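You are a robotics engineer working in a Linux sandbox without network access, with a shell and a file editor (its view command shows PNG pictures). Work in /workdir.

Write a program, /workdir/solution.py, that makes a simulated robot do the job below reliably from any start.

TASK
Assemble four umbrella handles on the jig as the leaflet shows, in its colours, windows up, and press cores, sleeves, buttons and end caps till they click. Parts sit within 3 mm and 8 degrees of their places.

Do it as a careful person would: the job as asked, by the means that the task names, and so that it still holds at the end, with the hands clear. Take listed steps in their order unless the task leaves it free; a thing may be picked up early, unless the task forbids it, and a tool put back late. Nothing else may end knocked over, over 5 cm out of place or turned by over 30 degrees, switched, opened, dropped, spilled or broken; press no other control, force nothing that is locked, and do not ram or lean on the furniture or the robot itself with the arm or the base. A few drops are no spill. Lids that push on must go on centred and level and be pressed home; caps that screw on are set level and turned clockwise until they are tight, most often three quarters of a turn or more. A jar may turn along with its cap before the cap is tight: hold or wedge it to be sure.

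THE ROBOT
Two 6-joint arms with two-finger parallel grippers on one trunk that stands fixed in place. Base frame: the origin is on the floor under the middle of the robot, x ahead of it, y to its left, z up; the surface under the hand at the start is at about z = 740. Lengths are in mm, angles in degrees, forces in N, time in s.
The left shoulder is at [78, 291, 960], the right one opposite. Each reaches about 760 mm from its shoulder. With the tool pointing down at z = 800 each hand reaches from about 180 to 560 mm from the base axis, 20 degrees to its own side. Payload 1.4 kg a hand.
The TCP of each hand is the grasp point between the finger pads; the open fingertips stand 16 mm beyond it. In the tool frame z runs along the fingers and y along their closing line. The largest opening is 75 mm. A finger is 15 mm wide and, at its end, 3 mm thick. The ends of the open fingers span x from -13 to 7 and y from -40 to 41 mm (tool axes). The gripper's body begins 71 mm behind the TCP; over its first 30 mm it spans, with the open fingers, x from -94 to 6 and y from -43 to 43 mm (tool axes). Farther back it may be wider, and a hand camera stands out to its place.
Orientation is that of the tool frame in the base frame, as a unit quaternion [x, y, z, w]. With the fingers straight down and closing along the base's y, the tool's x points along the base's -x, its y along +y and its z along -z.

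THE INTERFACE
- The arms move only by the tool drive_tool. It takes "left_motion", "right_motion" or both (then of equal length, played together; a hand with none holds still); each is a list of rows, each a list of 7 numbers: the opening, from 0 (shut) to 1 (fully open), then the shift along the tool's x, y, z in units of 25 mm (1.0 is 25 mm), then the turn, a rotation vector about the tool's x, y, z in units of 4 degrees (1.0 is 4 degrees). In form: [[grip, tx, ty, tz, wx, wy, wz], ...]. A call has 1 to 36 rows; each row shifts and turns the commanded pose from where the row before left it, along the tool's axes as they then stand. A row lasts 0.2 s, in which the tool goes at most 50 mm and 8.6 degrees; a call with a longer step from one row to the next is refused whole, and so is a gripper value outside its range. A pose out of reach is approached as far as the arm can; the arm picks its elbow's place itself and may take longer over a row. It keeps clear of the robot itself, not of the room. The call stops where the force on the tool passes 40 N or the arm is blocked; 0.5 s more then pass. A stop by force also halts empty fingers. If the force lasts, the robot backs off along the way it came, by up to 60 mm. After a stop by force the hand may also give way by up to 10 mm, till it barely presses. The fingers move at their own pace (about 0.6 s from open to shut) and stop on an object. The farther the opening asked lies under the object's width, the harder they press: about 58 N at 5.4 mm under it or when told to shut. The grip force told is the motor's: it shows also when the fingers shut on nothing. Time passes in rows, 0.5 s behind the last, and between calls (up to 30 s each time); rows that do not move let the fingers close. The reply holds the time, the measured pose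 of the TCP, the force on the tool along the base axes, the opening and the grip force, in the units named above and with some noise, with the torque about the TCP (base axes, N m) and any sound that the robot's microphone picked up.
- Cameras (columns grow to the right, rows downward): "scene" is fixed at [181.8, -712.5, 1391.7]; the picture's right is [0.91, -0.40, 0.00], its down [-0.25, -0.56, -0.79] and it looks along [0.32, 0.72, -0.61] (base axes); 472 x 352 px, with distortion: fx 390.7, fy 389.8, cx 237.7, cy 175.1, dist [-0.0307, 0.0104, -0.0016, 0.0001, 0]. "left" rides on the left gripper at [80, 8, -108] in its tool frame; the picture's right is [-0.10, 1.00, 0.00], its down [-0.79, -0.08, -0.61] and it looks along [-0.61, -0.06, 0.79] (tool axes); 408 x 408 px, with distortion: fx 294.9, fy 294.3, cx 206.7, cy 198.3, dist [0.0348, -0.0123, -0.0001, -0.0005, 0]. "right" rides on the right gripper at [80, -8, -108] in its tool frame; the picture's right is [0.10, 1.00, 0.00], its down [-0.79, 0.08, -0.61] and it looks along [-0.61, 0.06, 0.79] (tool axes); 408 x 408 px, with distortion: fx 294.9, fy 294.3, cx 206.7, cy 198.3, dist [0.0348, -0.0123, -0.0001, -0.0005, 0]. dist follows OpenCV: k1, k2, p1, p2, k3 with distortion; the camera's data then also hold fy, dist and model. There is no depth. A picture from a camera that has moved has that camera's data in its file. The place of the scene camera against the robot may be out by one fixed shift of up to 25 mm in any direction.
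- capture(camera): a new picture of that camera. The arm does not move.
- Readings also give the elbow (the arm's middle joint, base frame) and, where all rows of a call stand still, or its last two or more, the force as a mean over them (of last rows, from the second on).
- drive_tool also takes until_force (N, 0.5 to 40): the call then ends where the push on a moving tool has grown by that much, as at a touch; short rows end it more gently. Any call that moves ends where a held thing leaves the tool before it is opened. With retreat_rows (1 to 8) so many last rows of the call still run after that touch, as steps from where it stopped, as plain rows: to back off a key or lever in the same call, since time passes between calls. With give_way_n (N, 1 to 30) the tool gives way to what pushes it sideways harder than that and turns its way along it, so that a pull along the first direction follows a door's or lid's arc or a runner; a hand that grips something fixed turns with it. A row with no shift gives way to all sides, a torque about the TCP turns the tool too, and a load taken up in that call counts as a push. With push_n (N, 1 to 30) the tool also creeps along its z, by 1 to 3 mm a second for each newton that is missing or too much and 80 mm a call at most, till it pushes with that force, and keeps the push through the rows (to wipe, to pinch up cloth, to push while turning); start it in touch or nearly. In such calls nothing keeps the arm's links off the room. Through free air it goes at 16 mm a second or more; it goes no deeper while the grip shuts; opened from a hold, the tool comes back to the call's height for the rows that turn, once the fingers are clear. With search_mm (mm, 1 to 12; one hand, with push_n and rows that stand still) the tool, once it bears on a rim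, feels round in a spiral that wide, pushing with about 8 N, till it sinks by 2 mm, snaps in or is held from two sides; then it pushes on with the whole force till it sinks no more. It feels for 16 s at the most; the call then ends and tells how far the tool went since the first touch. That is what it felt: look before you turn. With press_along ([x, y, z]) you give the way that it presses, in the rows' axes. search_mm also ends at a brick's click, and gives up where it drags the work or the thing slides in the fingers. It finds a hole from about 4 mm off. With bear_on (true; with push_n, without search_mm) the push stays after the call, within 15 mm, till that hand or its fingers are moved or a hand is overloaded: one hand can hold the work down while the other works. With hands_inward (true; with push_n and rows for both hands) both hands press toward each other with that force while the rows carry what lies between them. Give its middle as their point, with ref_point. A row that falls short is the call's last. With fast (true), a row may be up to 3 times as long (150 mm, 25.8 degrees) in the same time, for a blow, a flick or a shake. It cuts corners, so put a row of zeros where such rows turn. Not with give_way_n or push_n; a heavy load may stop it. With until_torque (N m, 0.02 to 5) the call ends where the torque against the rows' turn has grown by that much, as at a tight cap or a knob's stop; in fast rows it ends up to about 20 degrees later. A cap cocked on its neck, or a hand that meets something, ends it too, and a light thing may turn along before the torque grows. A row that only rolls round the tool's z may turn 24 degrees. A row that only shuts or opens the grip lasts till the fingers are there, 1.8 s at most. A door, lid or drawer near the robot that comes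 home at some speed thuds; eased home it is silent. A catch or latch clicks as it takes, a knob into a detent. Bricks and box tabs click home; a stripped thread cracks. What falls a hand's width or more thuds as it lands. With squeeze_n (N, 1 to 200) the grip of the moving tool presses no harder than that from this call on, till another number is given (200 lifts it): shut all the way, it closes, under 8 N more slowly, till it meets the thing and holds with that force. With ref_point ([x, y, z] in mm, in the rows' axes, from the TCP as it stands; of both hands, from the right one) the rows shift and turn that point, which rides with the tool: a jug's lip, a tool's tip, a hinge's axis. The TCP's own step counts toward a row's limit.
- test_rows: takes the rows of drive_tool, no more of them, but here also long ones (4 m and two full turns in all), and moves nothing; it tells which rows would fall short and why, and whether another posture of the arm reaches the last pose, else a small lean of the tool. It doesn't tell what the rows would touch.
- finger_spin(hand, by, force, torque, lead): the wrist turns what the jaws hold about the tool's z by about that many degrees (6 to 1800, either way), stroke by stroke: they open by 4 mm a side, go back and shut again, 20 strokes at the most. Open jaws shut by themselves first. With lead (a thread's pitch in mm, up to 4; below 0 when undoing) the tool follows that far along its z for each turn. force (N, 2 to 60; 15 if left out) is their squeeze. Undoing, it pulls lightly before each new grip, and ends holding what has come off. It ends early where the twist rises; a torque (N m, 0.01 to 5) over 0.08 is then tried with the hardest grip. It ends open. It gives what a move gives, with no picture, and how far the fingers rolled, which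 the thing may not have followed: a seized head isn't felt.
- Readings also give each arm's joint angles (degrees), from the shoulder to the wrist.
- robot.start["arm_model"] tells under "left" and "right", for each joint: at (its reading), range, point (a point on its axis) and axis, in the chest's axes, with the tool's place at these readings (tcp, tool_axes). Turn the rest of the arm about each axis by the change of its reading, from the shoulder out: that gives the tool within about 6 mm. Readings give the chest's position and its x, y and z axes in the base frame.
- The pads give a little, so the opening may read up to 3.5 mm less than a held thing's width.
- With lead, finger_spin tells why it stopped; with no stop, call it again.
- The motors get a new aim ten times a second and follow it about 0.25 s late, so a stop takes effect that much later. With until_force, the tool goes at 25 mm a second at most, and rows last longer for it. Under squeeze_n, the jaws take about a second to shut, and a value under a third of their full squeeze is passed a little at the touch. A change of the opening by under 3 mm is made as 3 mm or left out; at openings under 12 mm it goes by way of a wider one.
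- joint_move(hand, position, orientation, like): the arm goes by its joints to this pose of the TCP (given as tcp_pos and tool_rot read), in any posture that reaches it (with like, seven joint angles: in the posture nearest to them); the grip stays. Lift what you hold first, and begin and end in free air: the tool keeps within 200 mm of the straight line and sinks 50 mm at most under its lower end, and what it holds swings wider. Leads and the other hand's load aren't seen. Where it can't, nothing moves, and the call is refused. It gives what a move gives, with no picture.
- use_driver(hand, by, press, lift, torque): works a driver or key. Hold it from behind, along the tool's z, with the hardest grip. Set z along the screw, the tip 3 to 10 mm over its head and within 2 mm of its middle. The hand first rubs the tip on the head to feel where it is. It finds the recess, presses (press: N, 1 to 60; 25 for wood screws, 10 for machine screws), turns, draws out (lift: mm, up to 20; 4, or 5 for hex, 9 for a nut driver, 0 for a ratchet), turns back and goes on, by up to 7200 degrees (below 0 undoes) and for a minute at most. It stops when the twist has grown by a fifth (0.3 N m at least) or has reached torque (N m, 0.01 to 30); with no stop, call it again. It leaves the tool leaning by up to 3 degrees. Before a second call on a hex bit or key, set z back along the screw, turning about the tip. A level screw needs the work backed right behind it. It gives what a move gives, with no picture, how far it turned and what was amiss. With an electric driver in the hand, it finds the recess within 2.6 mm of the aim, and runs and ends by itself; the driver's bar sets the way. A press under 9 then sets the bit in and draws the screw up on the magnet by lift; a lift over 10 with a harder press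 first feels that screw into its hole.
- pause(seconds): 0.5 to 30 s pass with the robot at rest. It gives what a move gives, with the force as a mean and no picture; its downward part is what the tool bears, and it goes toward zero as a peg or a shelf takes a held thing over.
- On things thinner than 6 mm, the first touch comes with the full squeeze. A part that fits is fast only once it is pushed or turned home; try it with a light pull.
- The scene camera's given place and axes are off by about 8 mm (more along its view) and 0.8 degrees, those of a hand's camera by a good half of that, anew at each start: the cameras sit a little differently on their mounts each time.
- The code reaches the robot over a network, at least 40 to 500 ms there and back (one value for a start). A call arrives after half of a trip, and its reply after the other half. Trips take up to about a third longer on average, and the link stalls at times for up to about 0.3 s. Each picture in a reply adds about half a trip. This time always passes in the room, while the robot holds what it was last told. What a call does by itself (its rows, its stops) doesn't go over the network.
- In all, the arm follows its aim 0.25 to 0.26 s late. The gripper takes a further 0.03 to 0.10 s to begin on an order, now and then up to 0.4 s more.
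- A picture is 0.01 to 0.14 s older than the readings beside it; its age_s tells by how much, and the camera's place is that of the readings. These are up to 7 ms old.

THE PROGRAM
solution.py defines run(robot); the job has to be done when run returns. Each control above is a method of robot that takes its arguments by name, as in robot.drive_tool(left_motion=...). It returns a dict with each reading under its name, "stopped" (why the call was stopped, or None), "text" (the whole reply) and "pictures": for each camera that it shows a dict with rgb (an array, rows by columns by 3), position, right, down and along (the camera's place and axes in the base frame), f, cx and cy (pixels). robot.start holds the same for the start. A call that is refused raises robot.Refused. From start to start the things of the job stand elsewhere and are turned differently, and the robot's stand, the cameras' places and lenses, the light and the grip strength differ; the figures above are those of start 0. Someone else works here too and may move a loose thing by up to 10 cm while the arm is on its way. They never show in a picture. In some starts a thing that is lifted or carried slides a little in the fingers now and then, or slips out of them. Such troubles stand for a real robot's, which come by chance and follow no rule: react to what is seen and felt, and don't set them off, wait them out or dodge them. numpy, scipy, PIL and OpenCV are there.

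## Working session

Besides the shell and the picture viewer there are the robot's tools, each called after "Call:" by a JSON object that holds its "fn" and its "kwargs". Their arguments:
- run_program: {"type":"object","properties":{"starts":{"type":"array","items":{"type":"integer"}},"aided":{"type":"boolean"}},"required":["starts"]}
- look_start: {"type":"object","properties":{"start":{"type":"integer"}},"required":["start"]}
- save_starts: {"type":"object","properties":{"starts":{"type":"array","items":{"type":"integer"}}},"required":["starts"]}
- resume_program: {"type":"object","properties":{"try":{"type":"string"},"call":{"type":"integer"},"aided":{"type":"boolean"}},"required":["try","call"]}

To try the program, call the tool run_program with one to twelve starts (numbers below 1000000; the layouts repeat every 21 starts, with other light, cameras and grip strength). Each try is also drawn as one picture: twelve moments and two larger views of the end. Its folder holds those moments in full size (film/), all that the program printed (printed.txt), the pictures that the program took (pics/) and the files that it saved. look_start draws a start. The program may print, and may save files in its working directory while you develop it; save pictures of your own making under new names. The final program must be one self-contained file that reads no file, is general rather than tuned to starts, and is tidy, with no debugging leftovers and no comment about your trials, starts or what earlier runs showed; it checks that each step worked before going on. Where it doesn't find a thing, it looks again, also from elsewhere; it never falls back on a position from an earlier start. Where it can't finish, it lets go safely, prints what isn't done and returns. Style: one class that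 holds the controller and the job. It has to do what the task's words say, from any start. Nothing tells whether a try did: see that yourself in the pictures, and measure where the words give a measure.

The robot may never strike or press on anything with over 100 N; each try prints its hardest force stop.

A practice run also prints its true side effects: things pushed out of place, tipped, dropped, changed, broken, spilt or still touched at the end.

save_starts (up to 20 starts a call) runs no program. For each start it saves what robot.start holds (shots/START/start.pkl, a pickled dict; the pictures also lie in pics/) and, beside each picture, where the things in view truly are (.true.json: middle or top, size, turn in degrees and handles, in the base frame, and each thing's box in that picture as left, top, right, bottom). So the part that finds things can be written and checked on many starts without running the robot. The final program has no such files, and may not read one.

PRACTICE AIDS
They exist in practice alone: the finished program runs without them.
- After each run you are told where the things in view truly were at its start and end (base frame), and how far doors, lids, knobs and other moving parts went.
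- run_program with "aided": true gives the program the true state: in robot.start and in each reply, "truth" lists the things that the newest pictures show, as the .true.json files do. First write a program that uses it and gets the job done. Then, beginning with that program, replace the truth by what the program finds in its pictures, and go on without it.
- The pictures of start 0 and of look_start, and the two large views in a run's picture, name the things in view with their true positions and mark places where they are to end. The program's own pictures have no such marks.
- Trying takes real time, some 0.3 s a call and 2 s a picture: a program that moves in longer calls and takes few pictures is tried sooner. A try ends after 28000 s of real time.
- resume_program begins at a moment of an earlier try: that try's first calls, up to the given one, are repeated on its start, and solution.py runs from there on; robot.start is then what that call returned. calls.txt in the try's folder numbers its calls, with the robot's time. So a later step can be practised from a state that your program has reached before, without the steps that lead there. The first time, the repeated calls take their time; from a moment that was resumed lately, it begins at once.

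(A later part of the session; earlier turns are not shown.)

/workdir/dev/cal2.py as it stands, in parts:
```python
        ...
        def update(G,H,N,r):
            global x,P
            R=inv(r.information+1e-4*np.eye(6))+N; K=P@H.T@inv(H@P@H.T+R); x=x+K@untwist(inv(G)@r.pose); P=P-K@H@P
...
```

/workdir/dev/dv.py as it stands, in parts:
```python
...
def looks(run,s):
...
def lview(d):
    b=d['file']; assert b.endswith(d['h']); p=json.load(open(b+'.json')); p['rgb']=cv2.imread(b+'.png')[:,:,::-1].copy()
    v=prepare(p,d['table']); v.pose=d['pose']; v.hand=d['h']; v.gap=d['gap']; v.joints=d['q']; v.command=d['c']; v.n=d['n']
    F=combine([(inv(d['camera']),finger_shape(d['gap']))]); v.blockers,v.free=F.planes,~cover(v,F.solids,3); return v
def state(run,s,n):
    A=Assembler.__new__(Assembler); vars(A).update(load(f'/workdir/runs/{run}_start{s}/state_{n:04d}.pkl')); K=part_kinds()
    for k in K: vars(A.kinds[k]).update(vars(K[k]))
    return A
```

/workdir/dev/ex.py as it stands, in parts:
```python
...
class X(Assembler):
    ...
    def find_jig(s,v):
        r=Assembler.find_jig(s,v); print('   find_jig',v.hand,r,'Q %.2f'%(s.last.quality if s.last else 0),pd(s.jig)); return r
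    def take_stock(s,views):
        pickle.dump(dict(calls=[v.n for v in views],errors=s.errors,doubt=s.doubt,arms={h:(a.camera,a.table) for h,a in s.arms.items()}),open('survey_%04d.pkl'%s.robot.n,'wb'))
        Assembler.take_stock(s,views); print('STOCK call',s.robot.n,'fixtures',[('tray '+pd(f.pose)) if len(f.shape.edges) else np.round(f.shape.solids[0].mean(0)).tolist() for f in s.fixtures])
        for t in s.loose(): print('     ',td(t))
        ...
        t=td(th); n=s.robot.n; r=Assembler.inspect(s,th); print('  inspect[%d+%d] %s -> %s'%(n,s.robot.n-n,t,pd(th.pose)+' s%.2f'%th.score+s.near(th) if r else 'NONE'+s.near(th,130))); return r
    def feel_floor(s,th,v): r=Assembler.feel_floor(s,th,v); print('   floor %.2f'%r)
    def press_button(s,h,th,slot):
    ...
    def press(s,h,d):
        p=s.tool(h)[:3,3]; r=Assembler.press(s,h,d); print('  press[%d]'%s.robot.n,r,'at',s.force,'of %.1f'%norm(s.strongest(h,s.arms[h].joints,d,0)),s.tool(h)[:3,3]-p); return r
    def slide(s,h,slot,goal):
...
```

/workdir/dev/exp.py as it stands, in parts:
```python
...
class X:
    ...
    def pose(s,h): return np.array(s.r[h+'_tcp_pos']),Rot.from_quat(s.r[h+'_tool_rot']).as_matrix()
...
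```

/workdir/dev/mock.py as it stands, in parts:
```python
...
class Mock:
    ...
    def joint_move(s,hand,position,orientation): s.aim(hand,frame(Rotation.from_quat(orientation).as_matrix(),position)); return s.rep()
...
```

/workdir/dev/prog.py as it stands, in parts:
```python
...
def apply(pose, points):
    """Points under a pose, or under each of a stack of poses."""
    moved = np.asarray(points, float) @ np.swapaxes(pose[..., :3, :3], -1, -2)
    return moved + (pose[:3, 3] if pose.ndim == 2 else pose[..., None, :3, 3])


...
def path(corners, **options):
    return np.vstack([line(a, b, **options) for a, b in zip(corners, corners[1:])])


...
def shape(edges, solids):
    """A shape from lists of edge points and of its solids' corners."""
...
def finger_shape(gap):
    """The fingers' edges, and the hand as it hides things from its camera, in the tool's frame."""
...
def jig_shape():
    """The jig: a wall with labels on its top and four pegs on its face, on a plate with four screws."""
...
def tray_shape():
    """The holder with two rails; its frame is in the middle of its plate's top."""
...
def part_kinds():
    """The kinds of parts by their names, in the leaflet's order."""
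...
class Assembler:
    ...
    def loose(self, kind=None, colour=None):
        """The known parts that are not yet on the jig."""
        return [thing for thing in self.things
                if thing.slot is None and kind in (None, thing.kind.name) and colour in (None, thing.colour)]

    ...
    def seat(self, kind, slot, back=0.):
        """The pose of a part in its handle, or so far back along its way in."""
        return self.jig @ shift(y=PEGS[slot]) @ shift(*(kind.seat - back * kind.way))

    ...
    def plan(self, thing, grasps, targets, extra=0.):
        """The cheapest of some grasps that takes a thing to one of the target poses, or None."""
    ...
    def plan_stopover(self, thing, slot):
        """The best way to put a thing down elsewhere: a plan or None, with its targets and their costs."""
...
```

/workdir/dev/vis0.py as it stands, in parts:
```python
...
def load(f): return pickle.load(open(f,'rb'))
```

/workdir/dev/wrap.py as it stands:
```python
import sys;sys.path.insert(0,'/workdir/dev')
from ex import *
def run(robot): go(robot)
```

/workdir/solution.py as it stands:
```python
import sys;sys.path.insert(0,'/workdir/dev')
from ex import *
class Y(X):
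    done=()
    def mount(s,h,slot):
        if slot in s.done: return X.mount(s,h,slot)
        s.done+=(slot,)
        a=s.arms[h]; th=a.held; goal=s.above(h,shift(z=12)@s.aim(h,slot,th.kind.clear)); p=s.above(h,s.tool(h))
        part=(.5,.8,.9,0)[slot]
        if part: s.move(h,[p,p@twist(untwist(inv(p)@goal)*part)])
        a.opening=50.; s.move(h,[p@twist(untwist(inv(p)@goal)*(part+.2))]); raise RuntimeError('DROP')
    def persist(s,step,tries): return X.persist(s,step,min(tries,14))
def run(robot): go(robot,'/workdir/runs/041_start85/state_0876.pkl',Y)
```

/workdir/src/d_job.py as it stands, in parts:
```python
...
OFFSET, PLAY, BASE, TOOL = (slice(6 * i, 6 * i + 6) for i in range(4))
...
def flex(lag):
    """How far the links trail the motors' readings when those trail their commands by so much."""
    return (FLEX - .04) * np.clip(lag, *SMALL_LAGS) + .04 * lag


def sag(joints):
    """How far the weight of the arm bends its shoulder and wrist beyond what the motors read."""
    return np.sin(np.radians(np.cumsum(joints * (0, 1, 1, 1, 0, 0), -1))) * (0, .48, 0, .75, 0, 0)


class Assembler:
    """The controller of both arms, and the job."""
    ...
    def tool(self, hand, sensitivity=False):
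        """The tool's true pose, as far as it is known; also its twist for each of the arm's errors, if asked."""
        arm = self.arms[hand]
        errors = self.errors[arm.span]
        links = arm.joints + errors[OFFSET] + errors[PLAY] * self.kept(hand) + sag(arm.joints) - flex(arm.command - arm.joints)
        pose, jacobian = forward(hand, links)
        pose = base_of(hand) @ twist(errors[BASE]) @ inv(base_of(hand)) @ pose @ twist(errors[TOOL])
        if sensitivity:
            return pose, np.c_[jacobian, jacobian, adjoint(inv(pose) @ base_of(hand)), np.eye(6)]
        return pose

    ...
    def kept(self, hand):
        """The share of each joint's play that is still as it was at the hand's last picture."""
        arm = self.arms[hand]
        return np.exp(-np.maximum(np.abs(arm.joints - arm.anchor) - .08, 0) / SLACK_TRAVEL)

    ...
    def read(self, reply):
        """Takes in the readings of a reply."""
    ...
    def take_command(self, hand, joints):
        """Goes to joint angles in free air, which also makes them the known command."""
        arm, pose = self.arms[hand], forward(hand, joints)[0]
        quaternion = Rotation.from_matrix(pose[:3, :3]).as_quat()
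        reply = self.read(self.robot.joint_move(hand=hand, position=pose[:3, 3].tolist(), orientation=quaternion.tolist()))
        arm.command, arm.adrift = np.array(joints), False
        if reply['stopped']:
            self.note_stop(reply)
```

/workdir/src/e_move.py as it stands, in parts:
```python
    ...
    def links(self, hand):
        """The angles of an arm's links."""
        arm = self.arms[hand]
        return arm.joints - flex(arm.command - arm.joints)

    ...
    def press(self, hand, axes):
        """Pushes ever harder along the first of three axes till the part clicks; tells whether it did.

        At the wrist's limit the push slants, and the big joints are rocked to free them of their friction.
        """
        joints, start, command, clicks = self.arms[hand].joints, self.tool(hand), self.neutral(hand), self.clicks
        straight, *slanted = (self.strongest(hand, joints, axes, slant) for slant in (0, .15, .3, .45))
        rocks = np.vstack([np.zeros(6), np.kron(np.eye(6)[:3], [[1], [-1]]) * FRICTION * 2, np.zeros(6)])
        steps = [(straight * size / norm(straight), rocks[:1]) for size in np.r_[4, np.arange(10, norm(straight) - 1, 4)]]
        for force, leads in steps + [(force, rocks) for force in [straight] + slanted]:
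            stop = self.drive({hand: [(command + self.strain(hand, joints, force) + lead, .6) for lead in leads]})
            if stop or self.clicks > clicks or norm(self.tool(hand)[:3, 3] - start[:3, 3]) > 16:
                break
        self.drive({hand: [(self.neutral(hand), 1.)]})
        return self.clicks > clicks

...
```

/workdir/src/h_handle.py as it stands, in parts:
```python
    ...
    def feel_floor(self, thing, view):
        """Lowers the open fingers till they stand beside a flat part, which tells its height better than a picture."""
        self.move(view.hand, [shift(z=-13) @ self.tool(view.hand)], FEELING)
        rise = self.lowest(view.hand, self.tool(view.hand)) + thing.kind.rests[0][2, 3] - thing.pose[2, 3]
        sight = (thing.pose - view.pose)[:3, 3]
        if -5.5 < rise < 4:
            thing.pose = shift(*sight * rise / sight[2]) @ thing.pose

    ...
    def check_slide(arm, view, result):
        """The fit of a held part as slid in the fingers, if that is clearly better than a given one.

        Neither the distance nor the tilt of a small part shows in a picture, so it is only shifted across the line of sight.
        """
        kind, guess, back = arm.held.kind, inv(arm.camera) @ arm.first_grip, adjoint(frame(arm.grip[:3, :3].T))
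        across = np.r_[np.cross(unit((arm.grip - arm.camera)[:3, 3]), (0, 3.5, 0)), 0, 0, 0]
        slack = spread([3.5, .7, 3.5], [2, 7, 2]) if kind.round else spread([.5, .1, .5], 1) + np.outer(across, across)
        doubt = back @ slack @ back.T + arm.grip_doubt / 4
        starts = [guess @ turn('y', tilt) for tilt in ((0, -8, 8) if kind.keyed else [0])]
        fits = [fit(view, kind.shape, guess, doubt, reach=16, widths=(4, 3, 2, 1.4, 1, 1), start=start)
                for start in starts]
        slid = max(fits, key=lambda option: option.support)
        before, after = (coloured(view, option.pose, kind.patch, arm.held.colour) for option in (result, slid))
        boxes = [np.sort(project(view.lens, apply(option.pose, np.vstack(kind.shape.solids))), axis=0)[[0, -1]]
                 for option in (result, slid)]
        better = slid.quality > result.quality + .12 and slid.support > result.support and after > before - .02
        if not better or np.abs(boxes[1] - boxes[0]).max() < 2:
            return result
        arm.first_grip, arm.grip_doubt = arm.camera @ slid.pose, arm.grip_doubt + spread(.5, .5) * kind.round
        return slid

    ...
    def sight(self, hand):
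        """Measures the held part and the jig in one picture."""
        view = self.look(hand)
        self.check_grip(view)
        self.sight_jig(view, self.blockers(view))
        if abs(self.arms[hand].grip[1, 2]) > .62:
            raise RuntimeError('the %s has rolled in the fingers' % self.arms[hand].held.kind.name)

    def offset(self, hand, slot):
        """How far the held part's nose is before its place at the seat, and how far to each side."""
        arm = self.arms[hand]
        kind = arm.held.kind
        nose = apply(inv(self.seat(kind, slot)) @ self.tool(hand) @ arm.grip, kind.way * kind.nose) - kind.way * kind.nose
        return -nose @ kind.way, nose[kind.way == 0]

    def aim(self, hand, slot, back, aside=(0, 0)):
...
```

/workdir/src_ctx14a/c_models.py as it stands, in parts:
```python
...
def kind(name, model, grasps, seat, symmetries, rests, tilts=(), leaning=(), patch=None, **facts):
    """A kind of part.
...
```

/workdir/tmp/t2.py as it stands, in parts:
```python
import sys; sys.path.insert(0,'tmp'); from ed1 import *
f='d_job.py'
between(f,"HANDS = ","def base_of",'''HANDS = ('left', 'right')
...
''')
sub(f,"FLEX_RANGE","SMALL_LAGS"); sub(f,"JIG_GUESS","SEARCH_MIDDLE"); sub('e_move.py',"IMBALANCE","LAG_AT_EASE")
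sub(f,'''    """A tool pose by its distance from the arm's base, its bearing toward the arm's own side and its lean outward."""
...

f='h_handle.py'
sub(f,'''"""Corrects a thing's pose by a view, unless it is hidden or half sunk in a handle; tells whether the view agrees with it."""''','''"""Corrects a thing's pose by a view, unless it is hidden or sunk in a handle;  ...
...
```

```bash
cd /workdir && cat > tmp/t3.py <<'EOF'
import sys; sys.path.insert(0,'tmp'); from ed1 import *
sub('d_job.py','''        links = arm.joints + errors[OFFSET] + errors[PLAY] * self.kept(hand) + sag(arm.joints) - flex(arm.command - arm.joints)
''','''        links = self.links(hand) + errors[OFFSET] + errors[PLAY] * self.kept(hand) + sag(arm.joints)
''')
sub('d_job.py','''        quaternion = Rotation.from_matrix(pose[:3, :3]).as_quat()
        reply = self.read(self.robot.joint_move(hand=hand, position=pose[:3, 3].tolist(), orientation=quaternion.tolist()))
''','''        position, quaternion = pose[:3, 3].tolist(), Rotation.from_matrix(pose[:3, :3]).as_quat().tolist()
        reply = self.read(self.robot.joint_move(hand=hand, position=position, orientation=quaternion))
''')
sub('e_move.py','''        steps = [(straight * size / norm(straight), rocks[:1]) for size in np.r_[4, np.arange(10, norm(straight) - 1, 4)]]
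''','''        sizes = np.r_[4, np.arange(10, norm(straight) - 1, 4)]
        steps = [(straight * size / norm(straight), rocks[:1]) for size in sizes]
''')
sub('h_handle.py',"Neither the distance nor the tilt of a small part shows in a picture, so it is only shifted across the line of sight.","A small part's distance and tilt don't show in a picture, so it is only shifted across the line of sight.")
sub('h_handle.py','''        kind = arm.held.kind
        nose = apply(inv(self.seat(kind, slot)) @ self.tool(hand) @ arm.grip, kind.way * kind.nose) - kind.way * kind.nose
        return -nose @ kind.way, nose[kind.way == 0]
''','''        kind, nose = arm.held.kind, arm.held.kind.way * arm.held.kind.nose
        miss = apply(inv(self.seat(kind, slot)) @ self.tool(hand) @ arm.grip, nose) - nose
        return -miss @ kind.way, miss[kind.way == 0]
''')
EOF
python tmp/t3.py; awk 'length>120{print FILENAME": "$0}' src/*.py; python build.py
python - <<'EOF'
s=open('/workdir/dev/ex.py').read()
s=s.replace("""r,'Q %.2f'%(s.last.quality if s.last else 0),""","r,").replace("r=Assembler.feel_floor(s,th,v); print('   floor %.2f'%r)","z=th.pose[2,3]; Assembler.feel_floor(s,th,v); print('   floor %.2f'%(th.pose[2,3]-z))").replace("'at',s.force,","")
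open('/workdir/dev/ex.py','w').write(s)
EOF
grep -n "s.last\|s.force" dev/ex.py | cut -c1-80
cat src_ctx14a/[a-z]_*.py > tmp/oldprog.py
cat > tmp/cmp.py <<'EOF'
from v1 import *
import oldprog as O, prog as N
def same(a,b,p=''):
    if isinstance(a,Record):
        if set(vars(a))!=set(vars(b)): print('keys',p,set(vars(a))^set(vars(b)))
        for k in vars(a): same(getattr(a,k),getattr(b,k),p+'.'+k)
    elif isinstance(a,dict):
        for k in a: same(a[k],b[k],p+'.'+k)
    elif isinstance(a,(list,tuple)):
        if len(a)!=len(b): print('len',p)
        for i,(x,y) in enumerate(zip(a,b)): same(x,y,p+'[%d]'%i)
    elif isinstance(a,str) or a is None:
        if a!=b: print('diff',p,a,b)
    elif np.shape(a)!=np.shape(b) or not np.allclose(a,b,atol=1e-6): print('diff',p)
same(O.part_kinds(),N.part_kinds()); same(O.jig_shape(),N.jig_shape(),'jig'); same(O.tray_shape(),N.tray_shape()); same(O.finger_shape(75),N.finger_shape(75))
for k in dir(O):
    if k.isupper():
        if hasattr(N,k):
            if not isinstance(getattr(O,k),slice): same(getattr(O,k),getattr(N,k),k)
        else: print('gone',k)
import copy
for s in (85,93):
    f=sorted(glob.glob('runs/041_start%d/state_*.pkl'%s))[0]; n=int(f[-8:-4]); R=[]
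    L=looks('041',s); sv=load(sorted(glob.glob('runs/041_start%d/survey_*.pkl'%s))[0])
    for M in (O,N):
        B=state('041',s,n); A=M.Assembler.__new__(M.Assembler); A.__dict__.update(B.__dict__); A.kinds=M.part_kinds()
        V=[lview([d for d in L if d['n']==c][-1]) for c in sv['calls']]
        A.take_stock(V); r=[[ (t.pose,t.score) for t in A.things]]
        for k in ('catch','button','cap'):
            th=A.loose(k)[0]; r.append(A.plan(th,th.kind.fitting,A.seat(th.kind,1)[None])); r.append(A.plan_stopover(th,1))
        R.append(r)
    same(*R); print(s,len(R[0][0]),'ok')
for f in sorted(glob.glob('runs/041*/start.pkl')): d=load(f); print(d['left_tcp_pos'],d['right_tcp_pos'])
EOF
python tmp/cmp.py
```

```text
25:        quiet(); s.last=None; Assembler.__init__(s,Proxy(robot)); pickle.dump
31:        quiet(); s=cls.__new__(cls); s.last=None; d=load(f); s.robot=Proxy(ro
99:        P=inv(v.pose)@s.jig; s.last=None; r=Assembler.sight_jig(s,v,b); print
gone FLEX_RANGE
gone IMBALANCE
gone JIG_GUESS
85 20 okTraceback (most recent call last):
  File "/workdir/tmp/cmp.py", line 23, in <module>
    f=sorted(glob.glob('runs/041_start%d/state_*.pkl'%s))[0]; n=int(f[-8:-4]); R=[]
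      ~~~~~~~~~~~~~~~~~~~~~~~~~~~~~~~~~~~~~~~~~~~~~~~~~~~^^^
IndexError: list index out of range
```

```bash
cd /workdir && ls -d runs/041*; sed -i 's/(85,93)/(84,)/' tmp/cmp.py && python tmp/cmp.py; cp dev/wrap.py solution.py; cat tmp/ov.sh
```

```text
runs/041_start100
runs/041_start102
runs/041_start105
runs/041_start114
runs/041_start130
runs/041_start85
runs/041_start86
runs/041_start89
runs/041_start94
runs/041_start95
runs/041_start97
runs/041_start98
gone FLEX_RANGE
gone IMBALANCE
gone JIG_GUESS
#!/bin/bash
for d in /workdir/runs/$1_start*; do s=${d##*start}; echo -n "## $s ($((s%21))): "; grep -E "^==|Trying|Not done|Stopped|ABORT|Trace|All four|STAGED|STOCK|NONE|REVISIT" $d/out.txt | awk '/^==/{printf "%s%s@%s ", substr($2,1,3), ($3=="call"?"":$3), ($3=="call"?$4:$5); next} /STAGED/{printf "S "; next} /STOCK/{printf "SURVEY "; next} /REVISIT/{printf "RE "; next} /NONE/{printf "NONE "; next} {sub(/Trying again: the /,""); printf "[%s] ", substr($0,1,26)}'; echo; doneTraceback (most recent call last):
  File "/workdir/tmp/cmp.py", line 23, in <module>
    f=sorted(glob.glob('runs/041_start%d/state_*.pkl'%s))[0]; n=int(f[-8:-4]); R=[]
      ~~~~~~~~~~~~~~~~~~~~~~~~~~~~~~~~~~~~~~~~~~~~~~~~~~~^^^
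IndexError: list index out of range
```

```bash
cd /workdir && sed -i 's/(84,)/(86,)/' tmp/cmp.py && python tmp/cmp.py
```

```text
gone FLEX_RANGE
gone IMBALANCE
gone JIG_GUESS
86 20 ok
[297.3, 152.4, 976.7] [308.7, -134.2, 979.5]
[294.2, 157.3, 1017.4] [313.6, -113.2, 977.2]
[333.1, 211.5, 976.6] [314.6, -100.6, 977.6]
[257.7, 83.6, 1019.6] [306.1, -141.7, 979.6]
[309.4, 123.8, 1002.5] [303.5, -134.5, 1007.5]
[289.0, 168.1, 1023.2] [263.9, -56.7, 1014.4]
[333.4, 257.5, 976.9] [266.9, -41.3, 977.3]
[262.1, 67.3, 978.2] [270.8, -193.4, 1023.3]
[296.3, 148.7, 977.2] [298.6, -145.3, 1025.1]
[308.9, 126.7, 976.9] [270.1, -448.8, 973.6]
[308.0, 123.7, 977.5] [305.6, -129.0, 999.4]
[306.2, 126.9, 977.7] [299.0, -144.0, 976.2]
```

Call:
{"fn": "run_program", "kwargs": {"starts": [213,216,217,218,222,225,227,229,211,220,226,228], "aided": true}}

```text
start 213: the program ran to its end; ended at 1996 s after 1164 calls; force stops 0; side effects: none; picture: runs/048_start213/film.png
truly, at the start (base frame, mm): beige catch middle [382.0, -437.0, 753.0], turned -85.0 degrees; beige catch middle [486.0, -165.0, 753.0], turned 92.0 degrees; beige catch middle [287.0, -27.0, 753.0], turned 81.0 degrees; beige catch middle [378.0, -124.0, 753.0], turned 81.0 degrees; sprung core middle [309.0, -106.0, 767.0], turned 175.0 degrees; sprung core middle [303.0, -168.0, 767.0], turned 175.0 degrees; sprung core middle [297.0, -230.0, 767.0], turned 175.0 degrees; sprung core middle [291.0, -291.0, 767.0], turned 175.0 degrees; black grip sleeve middle [277.0, 247.0, 770.0], turned -178.0 degrees; blue grip sleeve middle [273.0, 371.0, 770.0], turned -178.0 degrees; pink grip sleeve middle [275.0, 309.0, 770.0], turned -178.0 degrees; teal grip sleeve middle [279.0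, 185.0, 770.0], turned -178.0 degrees; red button middle [440.0, -94.0, 752.0], turned -6.0 degrees; white button middle [525.0, -135.0, 744.0], turned 97.0 degrees; black button middle [211.0, -330.0, 744.0], turned 62.0 degrees; yellow button middle [511.0, -423.0, 744.0], turned 164.0 degrees
truly, at the end (base frame, mm): black grip sleeve middle [418.0, 140.0, 782.0], turned 106.0 degrees; blue grip sleeve middle [418.0, 60.0, 782.0], turned -122.0 degrees; pink grip sleeve middle [418.0, -20.0, 782.0], turned 92.0 degrees; teal grip sleeve middle [418.0, -100.0, 782.0], turned -91.0 degrees; red button middle [444.0, 139.0, 803.0], turned 0.0 degrees; white button middle [444.0, 60.0, 803.0], turned 179.0 degrees; black button middle [443.0, -20.0, 803.0], turned 179.0 degrees; yellow button middle [444.0, -101.0, 803.0], turned 180.0 degrees; end cap middle [375.0, -20.0, 782.0], turned 97.0 degrees; end cap middle [375.0, 140.0, 782.0], turned -101.0 degrees; end cap middle [375.0, 60.0, 782.0], turned -94.0 degrees; end cap middle [375.0, -100.0, 782.0], turned -175.0 degrees; core holder middle [301.0, -199.0, 750.0], turned -95.0 degrees; sleeve holder middle [278.0, 278.0, 747.0], turned -88.0 degrees; ring holder middle [420.0, -290.0, 751.0], turned -90.0 degrees; cap holder middle [537.0, 262.0, 749.0], turned -85.0 degrees

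start 216: the program ran to its end; ended at 2074 s after 1193 calls; force stops 0; side effects: none; picture: runs/048_start216/film.png
truly, at the start (base frame, mm): beige catch middle [285.0, -432.0, 753.0], turned 160.0 degrees; beige catch middle [614.0, -215.0, 753.0], turned 101.0 degrees; beige catch middle [350.0, 148.0, 753.0], turned 65.0 degrees; beige catch middle [242.0, -58.0, 753.0], turned 148.0 degrees; sprung core middle [320.0, -139.0, 767.0], turned -180.0 degrees; sprung core middle [320.0, -201.0, 767.0], turned -180.0 degrees; sprung core middle [320.0, -263.0, 767.0], turned -180.0 degrees; sprung core middle [320.0, -325.0, 767.0], turned -180.0 degrees; black grip sleeve middle [266.0, 342.0, 770.0], turned 174.0 degrees; blue grip sleeve middle [278.0, 465.0, 770.0], turned 174.0 degrees; pink grip sleeve middle [272.0, 404.0, 770.0], turned 174.0 degrees; teal grip sleeve middle [260.0, 280.0, 770.0], turned 174.0 degrees; white button middle [225.0, -133.0, 744.0], turned 170.0 degrees; black button middle [260.0, -10.0, 744.0], turned 13.0 degrees; yellow button middle [256.0, -351.0, 744.0], turned -152.0 degrees; end cap middle [429.0, 372.0, 770.0], turned -159.0 degrees
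truly, at the end (base frame, mm): black grip sleeve middle [418.0, 190.0, 782.0], turned 179.0 degrees; blue grip sleeve middle [418.0, 110.0, 782.0], turned -105.0 degrees; pink grip sleeve middle [418.0, 30.0, 782.0], turned -119.0 degrees; teal grip sleeve middle [418.0, -50.0, 782.0], turned 95.0 degrees; red button middle [445.0, 190.0, 803.0], turned -180.0 degrees; white button middle [445.0, 110.0, 803.0], turned 180.0 degrees; black button middle [444.0, 30.0, 803.0], turned 0.0 degrees; yellow button middle [443.0, -49.0, 803.0], turned 178.0 degrees; end cap middle [375.0, 190.0, 782.0], turned -168.0 degrees; end cap middle [375.0, -50.0, 782.0], turned 129.0 degrees; end cap middle [375.0, 110.0, 782.0], turned 95.0 degrees; end cap middle [375.0, 30.0, 782.0], turned 119.0 degrees; core holder middle [321.0, -232.0, 750.0], turned -90.0 degrees; ring holder middle [420.0, -240.0, 751.0], turned -90.0 degrees; sleeve holder middle [271.0, 373.0, 747.0], turned -96.0 degrees; leaflet middle [671.0, 155.0, 873.0], turned -97.0 degrees

start 217: the program ran to its end; ended at 1542 s after 1077 calls; force stops 0; side effects: none; picture: runs/048_start217/film.png
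truly, at the start (base frame, mm): beige catch middle [387.0, -348.0, 753.0], turned 155.0 degrees; beige catch middle [302.0, 120.0, 753.0], turned 41.0 degrees; beige catch middle [293.0, 19.0, 753.0], turned -105.0 degrees; beige catch middle [357.0, 32.0, 753.0], turned 63.0 degrees; sprung core middle [270.0, -94.0, 767.0], turned -173.0 degrees; sprung core middle [277.0, -155.0, 767.0], turned -173.0 degrees; sprung core middle [284.0, -217.0, 767.0], turned -173.0 degrees; sprung core middle [291.0, -278.0, 767.0], turned -173.0 degrees; black grip sleeve middle [302.0, 446.0, 770.0], turned -168.0 degrees; blue grip sleeve middle [275.0, 567.0, 770.0], turned -168.0 degrees; pink grip sleeve middle [288.0, 506.0, 770.0], turned -168.0 degrees; teal grip sleeve middle [315.0, 385.0, 770.0], turned -168.0 degrees; red button middle [488.0, -181.0, 762.0], turned 140.0 degrees; white button middle [321.0, -100.0, 744.0], turned -33.0 degrees; black button middle [313.0, 201.0, 744.0], turned 4.0 degrees; yellow button middle [406.0, -320.0, 744.0], turned 167.0 degrees
truly, at the end (base frame, mm): black grip sleeve middle [418.0, 240.0, 782.0], turned 95.0 degrees; blue grip sleeve middle [418.0, 160.0, 782.0], turned -123.0 degrees; pink grip sleeve middle [418.0, 80.0, 782.0], turned -137.0 degrees; teal grip sleeve middle [418.0, 0.0, 782.0], turned 111.0 degrees; red button middle [444.0, 239.0, 803.0], turned 1.0 degrees; white button middle [444.0, 161.0, 803.0], turned 0.0 degrees; black button middle [444.0, 81.0, 803.0], turned 1.0 degrees; yellow button middle [445.0, -1.0, 803.0], turned 179.0 degrees; end cap middle [375.0, 240.0, 782.0], turned -90.0 degrees; end cap middle [375.0, 0.0, 782.0], turned -117.0 degrees; end cap middle [375.0, 80.0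, 782.0], turned -97.0 degrees; end cap middle [375.0, 160.0, 782.0], turned -101.0 degrees; core holder middle [281.0, -186.0, 750.0], turned -83.0 degrees; ring holder middle [469.0, -168.0, 751.0], turned -120.0 degrees; cap holder middle [490.0, 417.0, 749.0], turned -61.0 degrees; sleeve holder middle [297.0, 476.0, 747.0], turned -78.0 degrees

start 218: the program ran to its end; ended at 2024 s after 1164 calls; force stops 1, the hardest at 40 N; side effects: none; picture: runs/048_start218/film.png
truly, at the start (base frame, mm): beige catch middle [479.0, -80.0, 761.0], turned -69.0 degrees; beige catch middle [528.0, -258.0, 746.0], turned 30.0 degrees; beige catch middle [583.0, -8.0, 753.0], turned -94.0 degrees; beige catch middle [563.0, -411.0, 753.0], turned 110.0 degrees; sprung core middle [366.0, -205.0, 767.0], turned 162.0 degrees; sprung core middle [347.0, -264.0, 767.0], turned 162.0 degrees; sprung core middle [327.0, -323.0, 767.0], turned 162.0 degrees; sprung core middle [307.0, -381.0, 767.0], turned 162.0 degrees; black grip sleeve middle [347.0, 264.0, 770.0], turned 176.0 degrees; blue grip sleeve middle [355.0, 388.0, 770.0], turned 176.0 degrees; pink grip sleeve middle [351.0, 326.0, 770.0], turned 176.0 degrees; teal grip sleeve middle [343.0, 202.0, 770.0], turned 176.0 degrees; red button middle [528.0, -183.0, 744.0], turned 174.0 degrees; white button middle [428.0, -149.0, 744.0], turned 84.0 degrees; black button middle [577.0, -270.0, 744.0], turned 131.0 degrees; yellow button middle [421.0, -452.0, 744.0], turned -40.0 degrees
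truly, at the end (base frame, mm): blue grip sleeve middle [468.0, 60.0, 782.0], turned 110.0 degrees; pink grip sleeve middle [468.0, -20.0, 782.0], turned 95.0 degrees; teal grip sleeve middle [468.0, -100.0, 782.0], turned 98.0 degrees; white button middle [494.0, 60.0, 803.0], turned 0.0 degrees; black button middle [494.0, -21.0, 803.0], turned 179.0 degrees; yellow button middle [495.0, -100.0, 803.0], turned 0.0 degrees; end cap middle [425.0, 60.0, 782.0], turned 93.0 degrees; end cap middle [425.0, -20.0, 782.0], turned 101.0 degrees; end cap middle [425.0, -100.0, 782.0], turned 98.0 degrees; core holder middle [338.0, -293.0, 750.0], turned -108.0 degrees; sleeve holder middle [351.0, 295.0, 747.0], turned -94.0 degrees; ring holder middle [470.0, -290.0, 751.0], turned -90.0 degrees; cap holder middle [566.0, 276.0, 749.0], turned -86.0 degrees

start 222: the program ran to its end; ended at 1729 s after 1089 calls; force stops 0; side effects: none; picture: runs/048_start222/film.png
truly, at the start (base frame, mm): beige catch middle [575.0, -197.0, 753.0], turned 142.0 degrees; beige catch middle [366.0, -456.0, 753.0], turned 2.0 degrees; beige catch middle [589.0, -323.0, 753.0], turned -167.0 degrees; beige catch middle [574.0, -435.0, 753.0], turned 30.0 degrees; sprung core middle [337.0, -95.0, 767.0], turned -173.0 degrees; sprung core middle [344.0, -157.0, 767.0], turned -173.0 degrees; sprung core middle [352.0, -218.0, 767.0], turned -173.0 degrees; sprung core middle [359.0, -280.0, 767.0], turned -173.0 degrees; black grip sleeve middle [343.0, 300.0, 770.0], turned 175.0 degrees; blue grip sleeve middle [353.0, 423.0, 770.0], turned 175.0 degrees; pink grip sleeve middle [348.0, 361.0, 770.0], turned 175.0 degrees; teal grip sleeve middle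 [337.0, 238.0, 770.0], turned 175.0 degrees; red button middle [299.0, -426.0, 744.0], turned 81.0 degrees; white button middle [251.0, -173.0, 744.0], turned 39.0 degrees; black button middle [487.0, -34.0, 752.0], turned 4.0 degrees; yellow button middle [261.0, -232.0, 744.0], turned -96.0 degrees
truly, at the end (base frame, mm): black grip sleeve middle [468.0, 140.0, 782.0], turned -119.0 degrees; blue grip sleeve middle [468.0, 60.0, 782.0], turned 95.0 degrees; pink grip sleeve middle [468.0, -20.0, 782.0], turned 103.0 degrees; teal grip sleeve middle [468.0, -100.0, 782.0], turned 96.0 degrees; red button middle [493.0, 141.0, 803.0], turned -180.0 degrees; white button middle [495.0, 60.0, 803.0], turned -179.0 degrees; black button middle [493.0, -20.0, 803.0], turned 179.0 degrees; yellow button middle [495.0, -99.0, 803.0], turned 180.0 degrees; end cap middle [425.0, 140.0, 782.0], turned 102.0 degrees; end cap middle [425.0, 60.0, 782.0], turned 92.0 degrees; end cap middle [425.0, -100.0, 782.0], turned 118.0 degrees; end cap middle [425.0, -20.0, 782.0], turned 93.0 degrees; core holder middle [349.0, -187.0, 750.0], turned -83.0 degrees; sleeve holder middle [347.0, 330.0, 747.0], turned -95.0 degrees; ring holder middle [470.0, -290.0, 751.0], turned -90.0 degrees; cap holder middle [482.0, 370.0, 749.0], turned -103.0 degrees

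start 225: the program ran to its end; ended at 1679 s after 1179 calls; force stops 0; side effects: none; picture: runs/048_start225/film.png
truly, at the start (base frame, mm): beige catch middle [567.0, -405.0, 753.0], turned -138.0 degrees; beige catch middle [598.0, -330.0, 753.0], turned 87.0 degrees; beige catch middle [347.0, -22.0, 753.0], turned 2.0 degrees; beige catch middle [275.0, -276.0, 753.0], turned -132.0 degrees; sprung core middle [354.0, -113.0, 767.0], turned -178.0 degrees; sprung core middle [357.0, -175.0, 767.0], turned -178.0 degrees; sprung core middle [359.0, -237.0, 767.0], turned -178.0 degrees; sprung core middle [361.0, -299.0, 767.0], turned -178.0 degrees; black grip sleeve middle [332.0, 379.0, 770.0], turned 166.0 degrees; blue grip sleeve middle [362.0, 500.0, 770.0], turned 166.0 degrees; pink grip sleeve middle [347.0, 440.0, 770.0], turned 166.0 degrees; teal grip sleeve middle [317.0, 319.0, 770.0], turned 166.0 degrees; red button middle [537.0, -242.0, 744.0], turned 178.0 degrees; white button middle [511.0, 114.0, 752.0], turned 4.0 degrees; black button middle [511.0, 216.0, 752.0], turned 90.0 degrees; yellow button middle [577.0, -121.0, 744.0], turned 34.0 degrees
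truly, at the end (base frame, mm): black grip sleeve middle [468.0, 240.0, 782.0], turned -120.0 degrees; blue grip sleeve middle [468.0, 160.0, 782.0], turned 131.0 degrees; pink grip sleeve middle [468.0, 80.0, 782.0], turned -97.0 degrees; teal grip sleeve middle [468.0, 0.0, 782.0], turned -112.0 degrees; red button middle [494.0, 240.0, 803.0], turned -179.0 degrees; white button middle [495.0, 161.0, 803.0], turned 0.0 degrees; black button middle [495.0, 79.0, 803.0], turned -180.0 degrees; yellow button middle [495.0, -2.0, 803.0], turned 0.0 degrees; end cap middle [425.0, 240.0, 782.0], turned 156.0 degrees; end cap middle [425.0, 80.0, 782.0], turned -94.0 degrees; end cap middle [425.0, 160.0, 782.0], turned -90.0 degrees; end cap middle [425.0, 0.0, 782.0], turned -166.0 degrees; core holder middle [362.0, -208.0, 750.0], turned -88.0 degrees; ring holder middle [470.0, -190.0, 751.0], turned -90.0 degrees; sleeve holder middle [341.0, 409.0, 747.0], turned -104.0 degrees

start 227: the program ran to its end; ended at 1858 s after 1154 calls; force stops 0; side effects: none; picture: runs/048_start227/film.png
truly, at the start (base frame, mm): beige catch middle [348.0, -53.0, 753.0], turned 62.0 degrees; beige catch middle [360.0, 141.0, 753.0], turned -50.0 degrees; beige catch middle [273.0, -9.0, 753.0], turned 102.0 degrees; beige catch middle [693.0, -387.0, 753.0], turned 79.0 degrees; sprung core middle [339.0, -206.0, 767.0], turned -179.0 degrees; sprung core middle [339.0, -268.0, 767.0], turned -179.0 degrees; sprung core middle [340.0, -330.0, 767.0], turned -179.0 degrees; sprung core middle [341.0, -392.0, 767.0], turned -179.0 degrees; black grip sleeve middle [336.0, 322.0, 770.0], turned 164.0 degrees; blue grip sleeve middle [369.0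, 441.0, 770.0], turned 164.0 degrees; pink grip sleeve middle [352.0, 381.0, 770.0], turned 164.0 degrees; teal grip sleeve middle [319.0, 262.0, 770.0], turned 164.0 degrees; red button middle [484.0, -346.0, 758.0], turned 1.0 degrees; white button middle [461.0, -464.0, 744.0], turned -15.0 degrees; black button middle [421.0, 112.0, 744.0], turned 55.0 degrees; yellow button middle [572.0, -104.0, 744.0], turned -96.0 degrees
truly, at the end (base frame, mm): black grip sleeve middle [468.0, 140.0, 782.0], turned 105.0 degrees; blue grip sleeve middle [468.0, 60.0, 782.0], turned 128.0 degrees; pink grip sleeve middle [468.0, -20.0, 782.0], turned 133.0 degrees; teal grip sleeve middle [468.0, -100.0, 782.0], turned 95.0 degrees; red button middle [494.0, 140.0, 803.0], turned 180.0 degrees; white button middle [494.0, 61.0, 803.0], turned 0.0 degrees; black button middle [494.0, -20.0, 803.0], turned 179.0 degrees; yellow button middle [494.0, -100.0, 803.0], turned 180.0 degrees; end cap middle [425.0, 140.0, 782.0], turned 95.0 degrees; end cap middle [425.0, -100.0, 782.0], turned -143.0 degrees; end cap middle [425.0, -20.0, 782.0], turned -105.0 degrees; end cap middle [425.0, 60.0, 782.0], turned 119.0 degrees; core holder middle [341.0, -299.0, 750.0], turned -89.0 degrees; ring holder middle [471.0, -289.0, 751.0], turned -81.0 degrees; sleeve holder middle [346.0, 351.0, 747.0], turned -106.0 degrees; cap holder middle [505.0, 365.0, 749.0], turned -82.0 degrees

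start 229: the program ran to its end; ended at 2319 s after 1269 calls; force stops 0; side effects: none; picture: runs/048_start229/film.png
truly, at the start (base frame, mm): beige catch middle [443.0, -175.0, 751.0], turned 82.0 degrees; beige catch middle [487.0, 118.0, 761.0], turned 116.0 degrees; beige catch middle [629.0, -374.0, 753.0], turned 14.0 degrees; beige catch middle [397.0, 122.0, 753.0], turned 5.0 degrees; sprung core middle [346.0, -110.0, 767.0], turned -180.0 degrees; sprung core middle [346.0, -172.0, 767.0], turned -180.0 degrees; sprung core middle [347.0, -234.0, 767.0], turned -180.0 degrees; sprung core middle [347.0, -296.0, 767.0], turned -180.0 degrees; black grip sleeve middle [349.0, 391.0, 770.0], turned 172.0 degrees; blue grip sleeve middle [365.0, 514.0, 770.0], turned 172.0 degrees; pink grip sleeve middle [357.0, 452.0, 770.0], turned 172.0 degrees; teal grip sleeve middle [340.0, 329.0, 770.0], turned 172.0 degrees; red button middle [316.0, 18.0, 744.0], turned -128.0 degrees; white button middle [378.0, -378.0, 744.0], turned 36.0 degrees; black button middle [459.0, 29.0, 752.0], turned 143.0 degrees; yellow button middle [259.0, -56.0, 744.0], turned -48.0 degrees
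truly, at the end (base frame, mm): black grip sleeve middle [468.0, 240.0, 782.0], turned 113.0 degrees; blue grip sleeve middle [468.0, 160.0, 782.0], turned 120.0 degrees; pink grip sleeve middle [468.0, 80.0, 782.0], turned 139.0 degrees; teal grip sleeve middle [468.0, 0.0, 782.0], turned 130.0 degrees; red button middle [494.0, 240.0, 803.0], turned -1.0 degrees; white button middle [494.0, 160.0, 803.0], turned 0.0 degrees; black button middle [493.0, 81.0, 803.0], turned -180.0 degrees; yellow button middle [494.0, 0.0, 803.0], turned -180.0 degrees; end cap middle [425.0, 80.0, 782.0], turned -93.0 degrees; end cap middle [425.0, 160.0, 782.0], turned -95.0 degrees; end cap middle [425.0, 240.0, 782.0], turned 99.0 degrees; end cap middle [425.0, 0.0, 782.0], turned -110.0 degrees; core holder middle [348.0, -203.0, 750.0], turned -90.0 degrees; sleeve holder middle [355.0, 421.0, 747.0], turned -98.0 degrees; cap holder middle [564.0, 357.0, 749.0], turned -70.0 degrees; ring holder middle [558.0, -166.0, 751.0], turned -88.0 degrees

start 211: the program ran to its end; ended at 1714 s after 1208 calls; force stops 0; side effects: none; picture: runs/048_start211/film.png
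truly, at the start (base frame, mm): beige catch middle [588.0, -144.0, 753.0], turned 40.0 degrees; beige catch middle [533.0, -87.0, 753.0], turned 83.0 degrees; beige catch middle [398.0, -38.0, 753.0], turned -128.0 degrees; beige catch middle [402.0, 122.0, 753.0], turned -38.0 degrees; sprung core middle [360.0, -104.0, 767.0], turned -179.0 degrees; sprung core middle [361.0, -166.0, 767.0], turned -179.0 degrees; sprung core middle [362.0, -228.0, 767.0], turned -179.0 degrees; sprung core middle [363.0, -290.0, 767.0], turned -179.0 degrees; black grip sleeve middle [365.0, 267.0, 770.0], turned -178.0 degrees; blue grip sleeve middle [361.0, 391.0, 770.0], turned -178.0 degrees; pink grip sleeve middle [363.0, 329.0, 770.0], turned -178.0 degrees; teal grip sleeve middle [367.0, 205.0, 770.0], turned -178.0 degrees; red button middle [581.0, 18.0, 744.0], turned 13.0 degrees; white button middle [296.0, -248.0, 744.0], turned 32.0 degrees; black button middle [571.0, 228.0, 744.0], turned -100.0 degrees; yellow button middle [571.0, -297.0, 744.0], turned 143.0 degrees
truly, at the end (base frame, mm): black grip sleeve middle [468.0, 240.0, 782.0], turned 106.0 degrees; blue grip sleeve middle [468.0, 160.0, 782.0], turned 162.0 degrees; pink grip sleeve middle [468.0, 80.0, 782.0], turned 127.0 degrees; teal grip sleeve middle [468.0, 0.0, 782.0], turned 95.0 degrees; red button middle [494.0, 239.0, 803.0], turned -179.0 degrees; white button middle [495.0, 160.0, 803.0], turned -177.0 degrees; black button middle [495.0, 80.0, 803.0], turned 0.0 degrees; yellow button middle [495.0, -1.0, 803.0], turned 179.0 degrees; end cap middle [425.0, 160.0, 782.0], turned -91.0 degrees; end cap middle [425.0, 0.0, 782.0], turned 92.0 degrees; end cap middle [425.0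, 80.0, 782.0], turned -96.0 degrees; end cap middle [425.0, 240.0, 782.0], turned -90.0 degrees; core holder middle [362.0, -197.0, 750.0], turned -89.0 degrees; ring holder middle [470.0, -190.0, 751.0], turned -90.0 degrees; sleeve holder middle [366.0, 298.0, 747.0], turned -88.0 degrees; cap holder middle [522.0, 406.0, 749.0], turned -95.0 degrees

start 220: the program ran to its end; ended at 1813 s after 1256 calls; force stops 0; side effects: none; picture: runs/048_start220/film.png
truly, at the start (base frame, mm): beige catch middle [274.0, -112.0, 753.0], turned -23.0 degrees; beige catch middle [359.0, 10.0, 753.0], turned -170.0 degrees; beige catch middle [269.0, -12.0, 753.0], turned -131.0 degrees; sprung core middle [359.0, -147.0, 767.0], turned -180.0 degrees; sprung core middle [359.0, -209.0, 767.0], turned 180.0 degrees; sprung core middle [359.0, -271.0, 767.0], turned -180.0 degrees; sprung core middle [359.0, -333.0, 767.0], turned -180.0 degrees; black grip sleeve middle [307.0, 282.0, 770.0], turned 179.0 degrees; blue grip sleeve middle [309.0, 406.0, 770.0], turned 179.0 degrees; pink grip sleeve middle [308.0, 344.0, 770.0], turned 179.0 degrees; teal grip sleeve middle [307.0, 220.0, 770.0], turned 179.0 degrees; red button middle [450.0, -393.0, 744.0], turned 118.0 degrees; white button middle [409.0, -175.0, 744.0], turned 31.0 degrees; black button middle [556.0, -207.0, 744.0], turned 166.0 degrees; yellow button middle [306.0, -226.0, 744.0], turned -19.0 degrees; end cap middle [492.0, 382.0, 770.0], turned -176.0 degrees
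truly, at the end (base frame, mm): black grip sleeve middle [468.0, 190.0, 782.0], turned 115.0 degrees; blue grip sleeve middle [468.0, 110.0, 782.0], turned 138.0 degrees; pink grip sleeve middle [468.0, 30.0, 782.0], turned -111.0 degrees; teal grip sleeve middle [468.0, -50.0, 782.0], turned 95.0 degrees; red button middle [495.0, 190.0, 803.0], turned 180.0 degrees; white button middle [494.0, 109.0, 803.0], turned 0.0 degrees; black button middle [494.0, 30.0, 803.0], turned 180.0 degrees; yellow button middle [495.0, -51.0, 803.0], turned 0.0 degrees; end cap middle [425.0, 30.0, 782.0], turned 93.0 degrees; end cap middle [425.0, 190.0, 782.0], turned 119.0 degrees; end cap middle [425.0, -50.0, 782.0], turned 95.0 degrees; end cap middle [425.0, 110.0, 782.0], turned 162.0 degrees; sleeve holder middle [310.0, 313.0, 747.0], turned -91.0 degrees; core holder middle [360.0, -240.0, 750.0], turned -90.0 degrees; ring holder middle [470.0, -240.0, 751.0], turned -90.0 degrees; cap holder middle [507.0, 410.0, 749.0], turned -119.0 degrees

start 226: the program ran to its end; ended at 1778 s after 1150 calls; force stops 0; side effects: none; picture: runs/048_start226/film.png
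truly, at the start (base frame, mm): beige catch middle [256.0, -306.0, 753.0], turned -179.0 degrees; beige catch middle [351.0, 38.0, 753.0], turned -139.0 degrees; beige catch middle [653.0, -191.0, 753.0], turned -67.0 degrees; beige catch middle [486.0, 7.0, 761.0], turned 62.0 degrees; sprung core middle [366.0, -187.0, 767.0], turned 168.0 degrees; sprung core middle [353.0, -248.0, 767.0], turned 168.0 degrees; sprung core middle [340.0, -308.0, 767.0], turned 168.0 degrees; sprung core middle [327.0, -369.0, 767.0], turned 168.0 degrees; black grip sleeve middle [339.0, 281.0, 770.0], turned -165.0 degrees; pink grip sleeve middle [323.0, 341.0, 770.0], turned -165.0 degrees; teal grip sleeve middle [355.0, 221.0, 770.0], turned -165.0 degrees; red button middle [583.0, -72.0, 744.0], turned -139.0 degrees; white button middle [422.0, 2.0, 744.0], turned 103.0 degrees; black button middle [506.0, -428.0, 744.0], turned 103.0 degrees; yellow button middle [542.0, -162.0, 744.0], turned 27.0 degrees; end cap middle [566.0, 292.0, 770.0], turned -137.0 degrees
truly, at the end (base frame, mm): black grip sleeve middle [468.0, 140.0, 782.0], turned -105.0 degrees; blue grip sleeve middle [468.0, 60.0, 782.0], turned 108.0 degrees; pink grip sleeve middle [468.0, -20.0, 782.0], turned -97.0 degrees; teal grip sleeve middle [468.0, -100.0, 782.0], turned 99.0 degrees; white button middle [495.0, 61.0, 803.0], turned 179.0 degrees; black button middle [495.0, -19.0, 803.0], turned -180.0 degrees; yellow button middle [493.0, -101.0, 803.0], turned 0.0 degrees; end cap middle [425.0, 60.0, 782.0], turned -101.0 degrees; end cap middle [425.0, -20.0, 782.0], turned -102.0 degrees; end cap middle [425.0, -100.0, 782.0], turned -93.0 degrees; sleeve holder middle [333.0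, 312.0, 747.0], turned -75.0 degrees; core holder middle [347.0, -278.0, 750.0], turned -102.0 degrees; ring holder middle [470.0, -290.0, 751.0], turned -90.0 degrees; cap holder middle [559.0, 322.0, 749.0], turned -80.0 degrees; leaflet middle [730.0, 88.0, 873.0], turned -90.0 degrees

start 228: the program ran to its end; ended at 2593 s after 1721 calls; force stops 0; side effects: none; picture: runs/048_start228/film.png
truly, at the start (base frame, mm): beige catch middle [374.0, -1.0, 753.0], turned -146.0 degrees; beige catch middle [504.0, 10.0, 761.0], turned 133.0 degrees; beige catch middle [345.0, 62.0, 753.0], turned 130.0 degrees; beige catch middle [368.0, -427.0, 753.0], turned 106.0 degrees; sprung core middle [359.0, -147.0, 767.0], turned 180.0 degrees; sprung core middle [359.0, -209.0, 767.0], turned -180.0 degrees; sprung core middle [359.0, -271.0, 767.0], turned 180.0 degrees; sprung core middle [359.0, -333.0, 767.0], turned 180.0 degrees; black grip sleeve middle [316.0, 285.0, 770.0], turned 179.0 degrees; blue grip sleeve middle [318.0, 409.0, 770.0], turned 179.0 degrees; pink grip sleeve middle [317.0, 347.0, 770.0], turned 179.0 degrees; teal grip sleeve middle [315.0, 223.0, 770.0], turned 179.0 degrees; red button middle [292.0, -285.0, 744.0], turned 146.0 degrees; white button middle [572.0, -374.0, 744.0], turned -33.0 degrees; black button middle [459.0, -317.0, 754.0], turned -12.0 degrees; end cap middle [517.0, 370.0, 770.0], turned 179.0 degrees
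truly, at the end (base frame, mm): blue grip sleeve middle [468.0, 110.0, 782.0], turned -100.0 degrees; pink grip sleeve middle [468.0, 30.0, 782.0], turned -97.0 degrees; teal grip sleeve middle [468.0, -50.0, 782.0], turned 103.0 degrees; black button middle [494.0, 30.0, 803.0], turned 0.0 degrees; yellow button middle [495.0, -51.0, 803.0], turned -180.0 degrees; end cap middle [425.0, 30.0, 782.0], turned -95.0 degrees; end cap middle [425.0, -50.0, 782.0], turned 97.0 degrees; end cap middle [425.0, 110.0, 782.0], turned 98.0 degrees; sleeve holder middle [319.0, 316.0, 747.0], turned -91.0 degrees; core holder middle [360.0, -240.0, 750.0], turned -90.0 degrees; ring holder middle [471.0, -248.0, 751.0], turned -96.0 degrees; cap holder middle [533.0, 396.0, 749.0], turned -123.0 degrees
```

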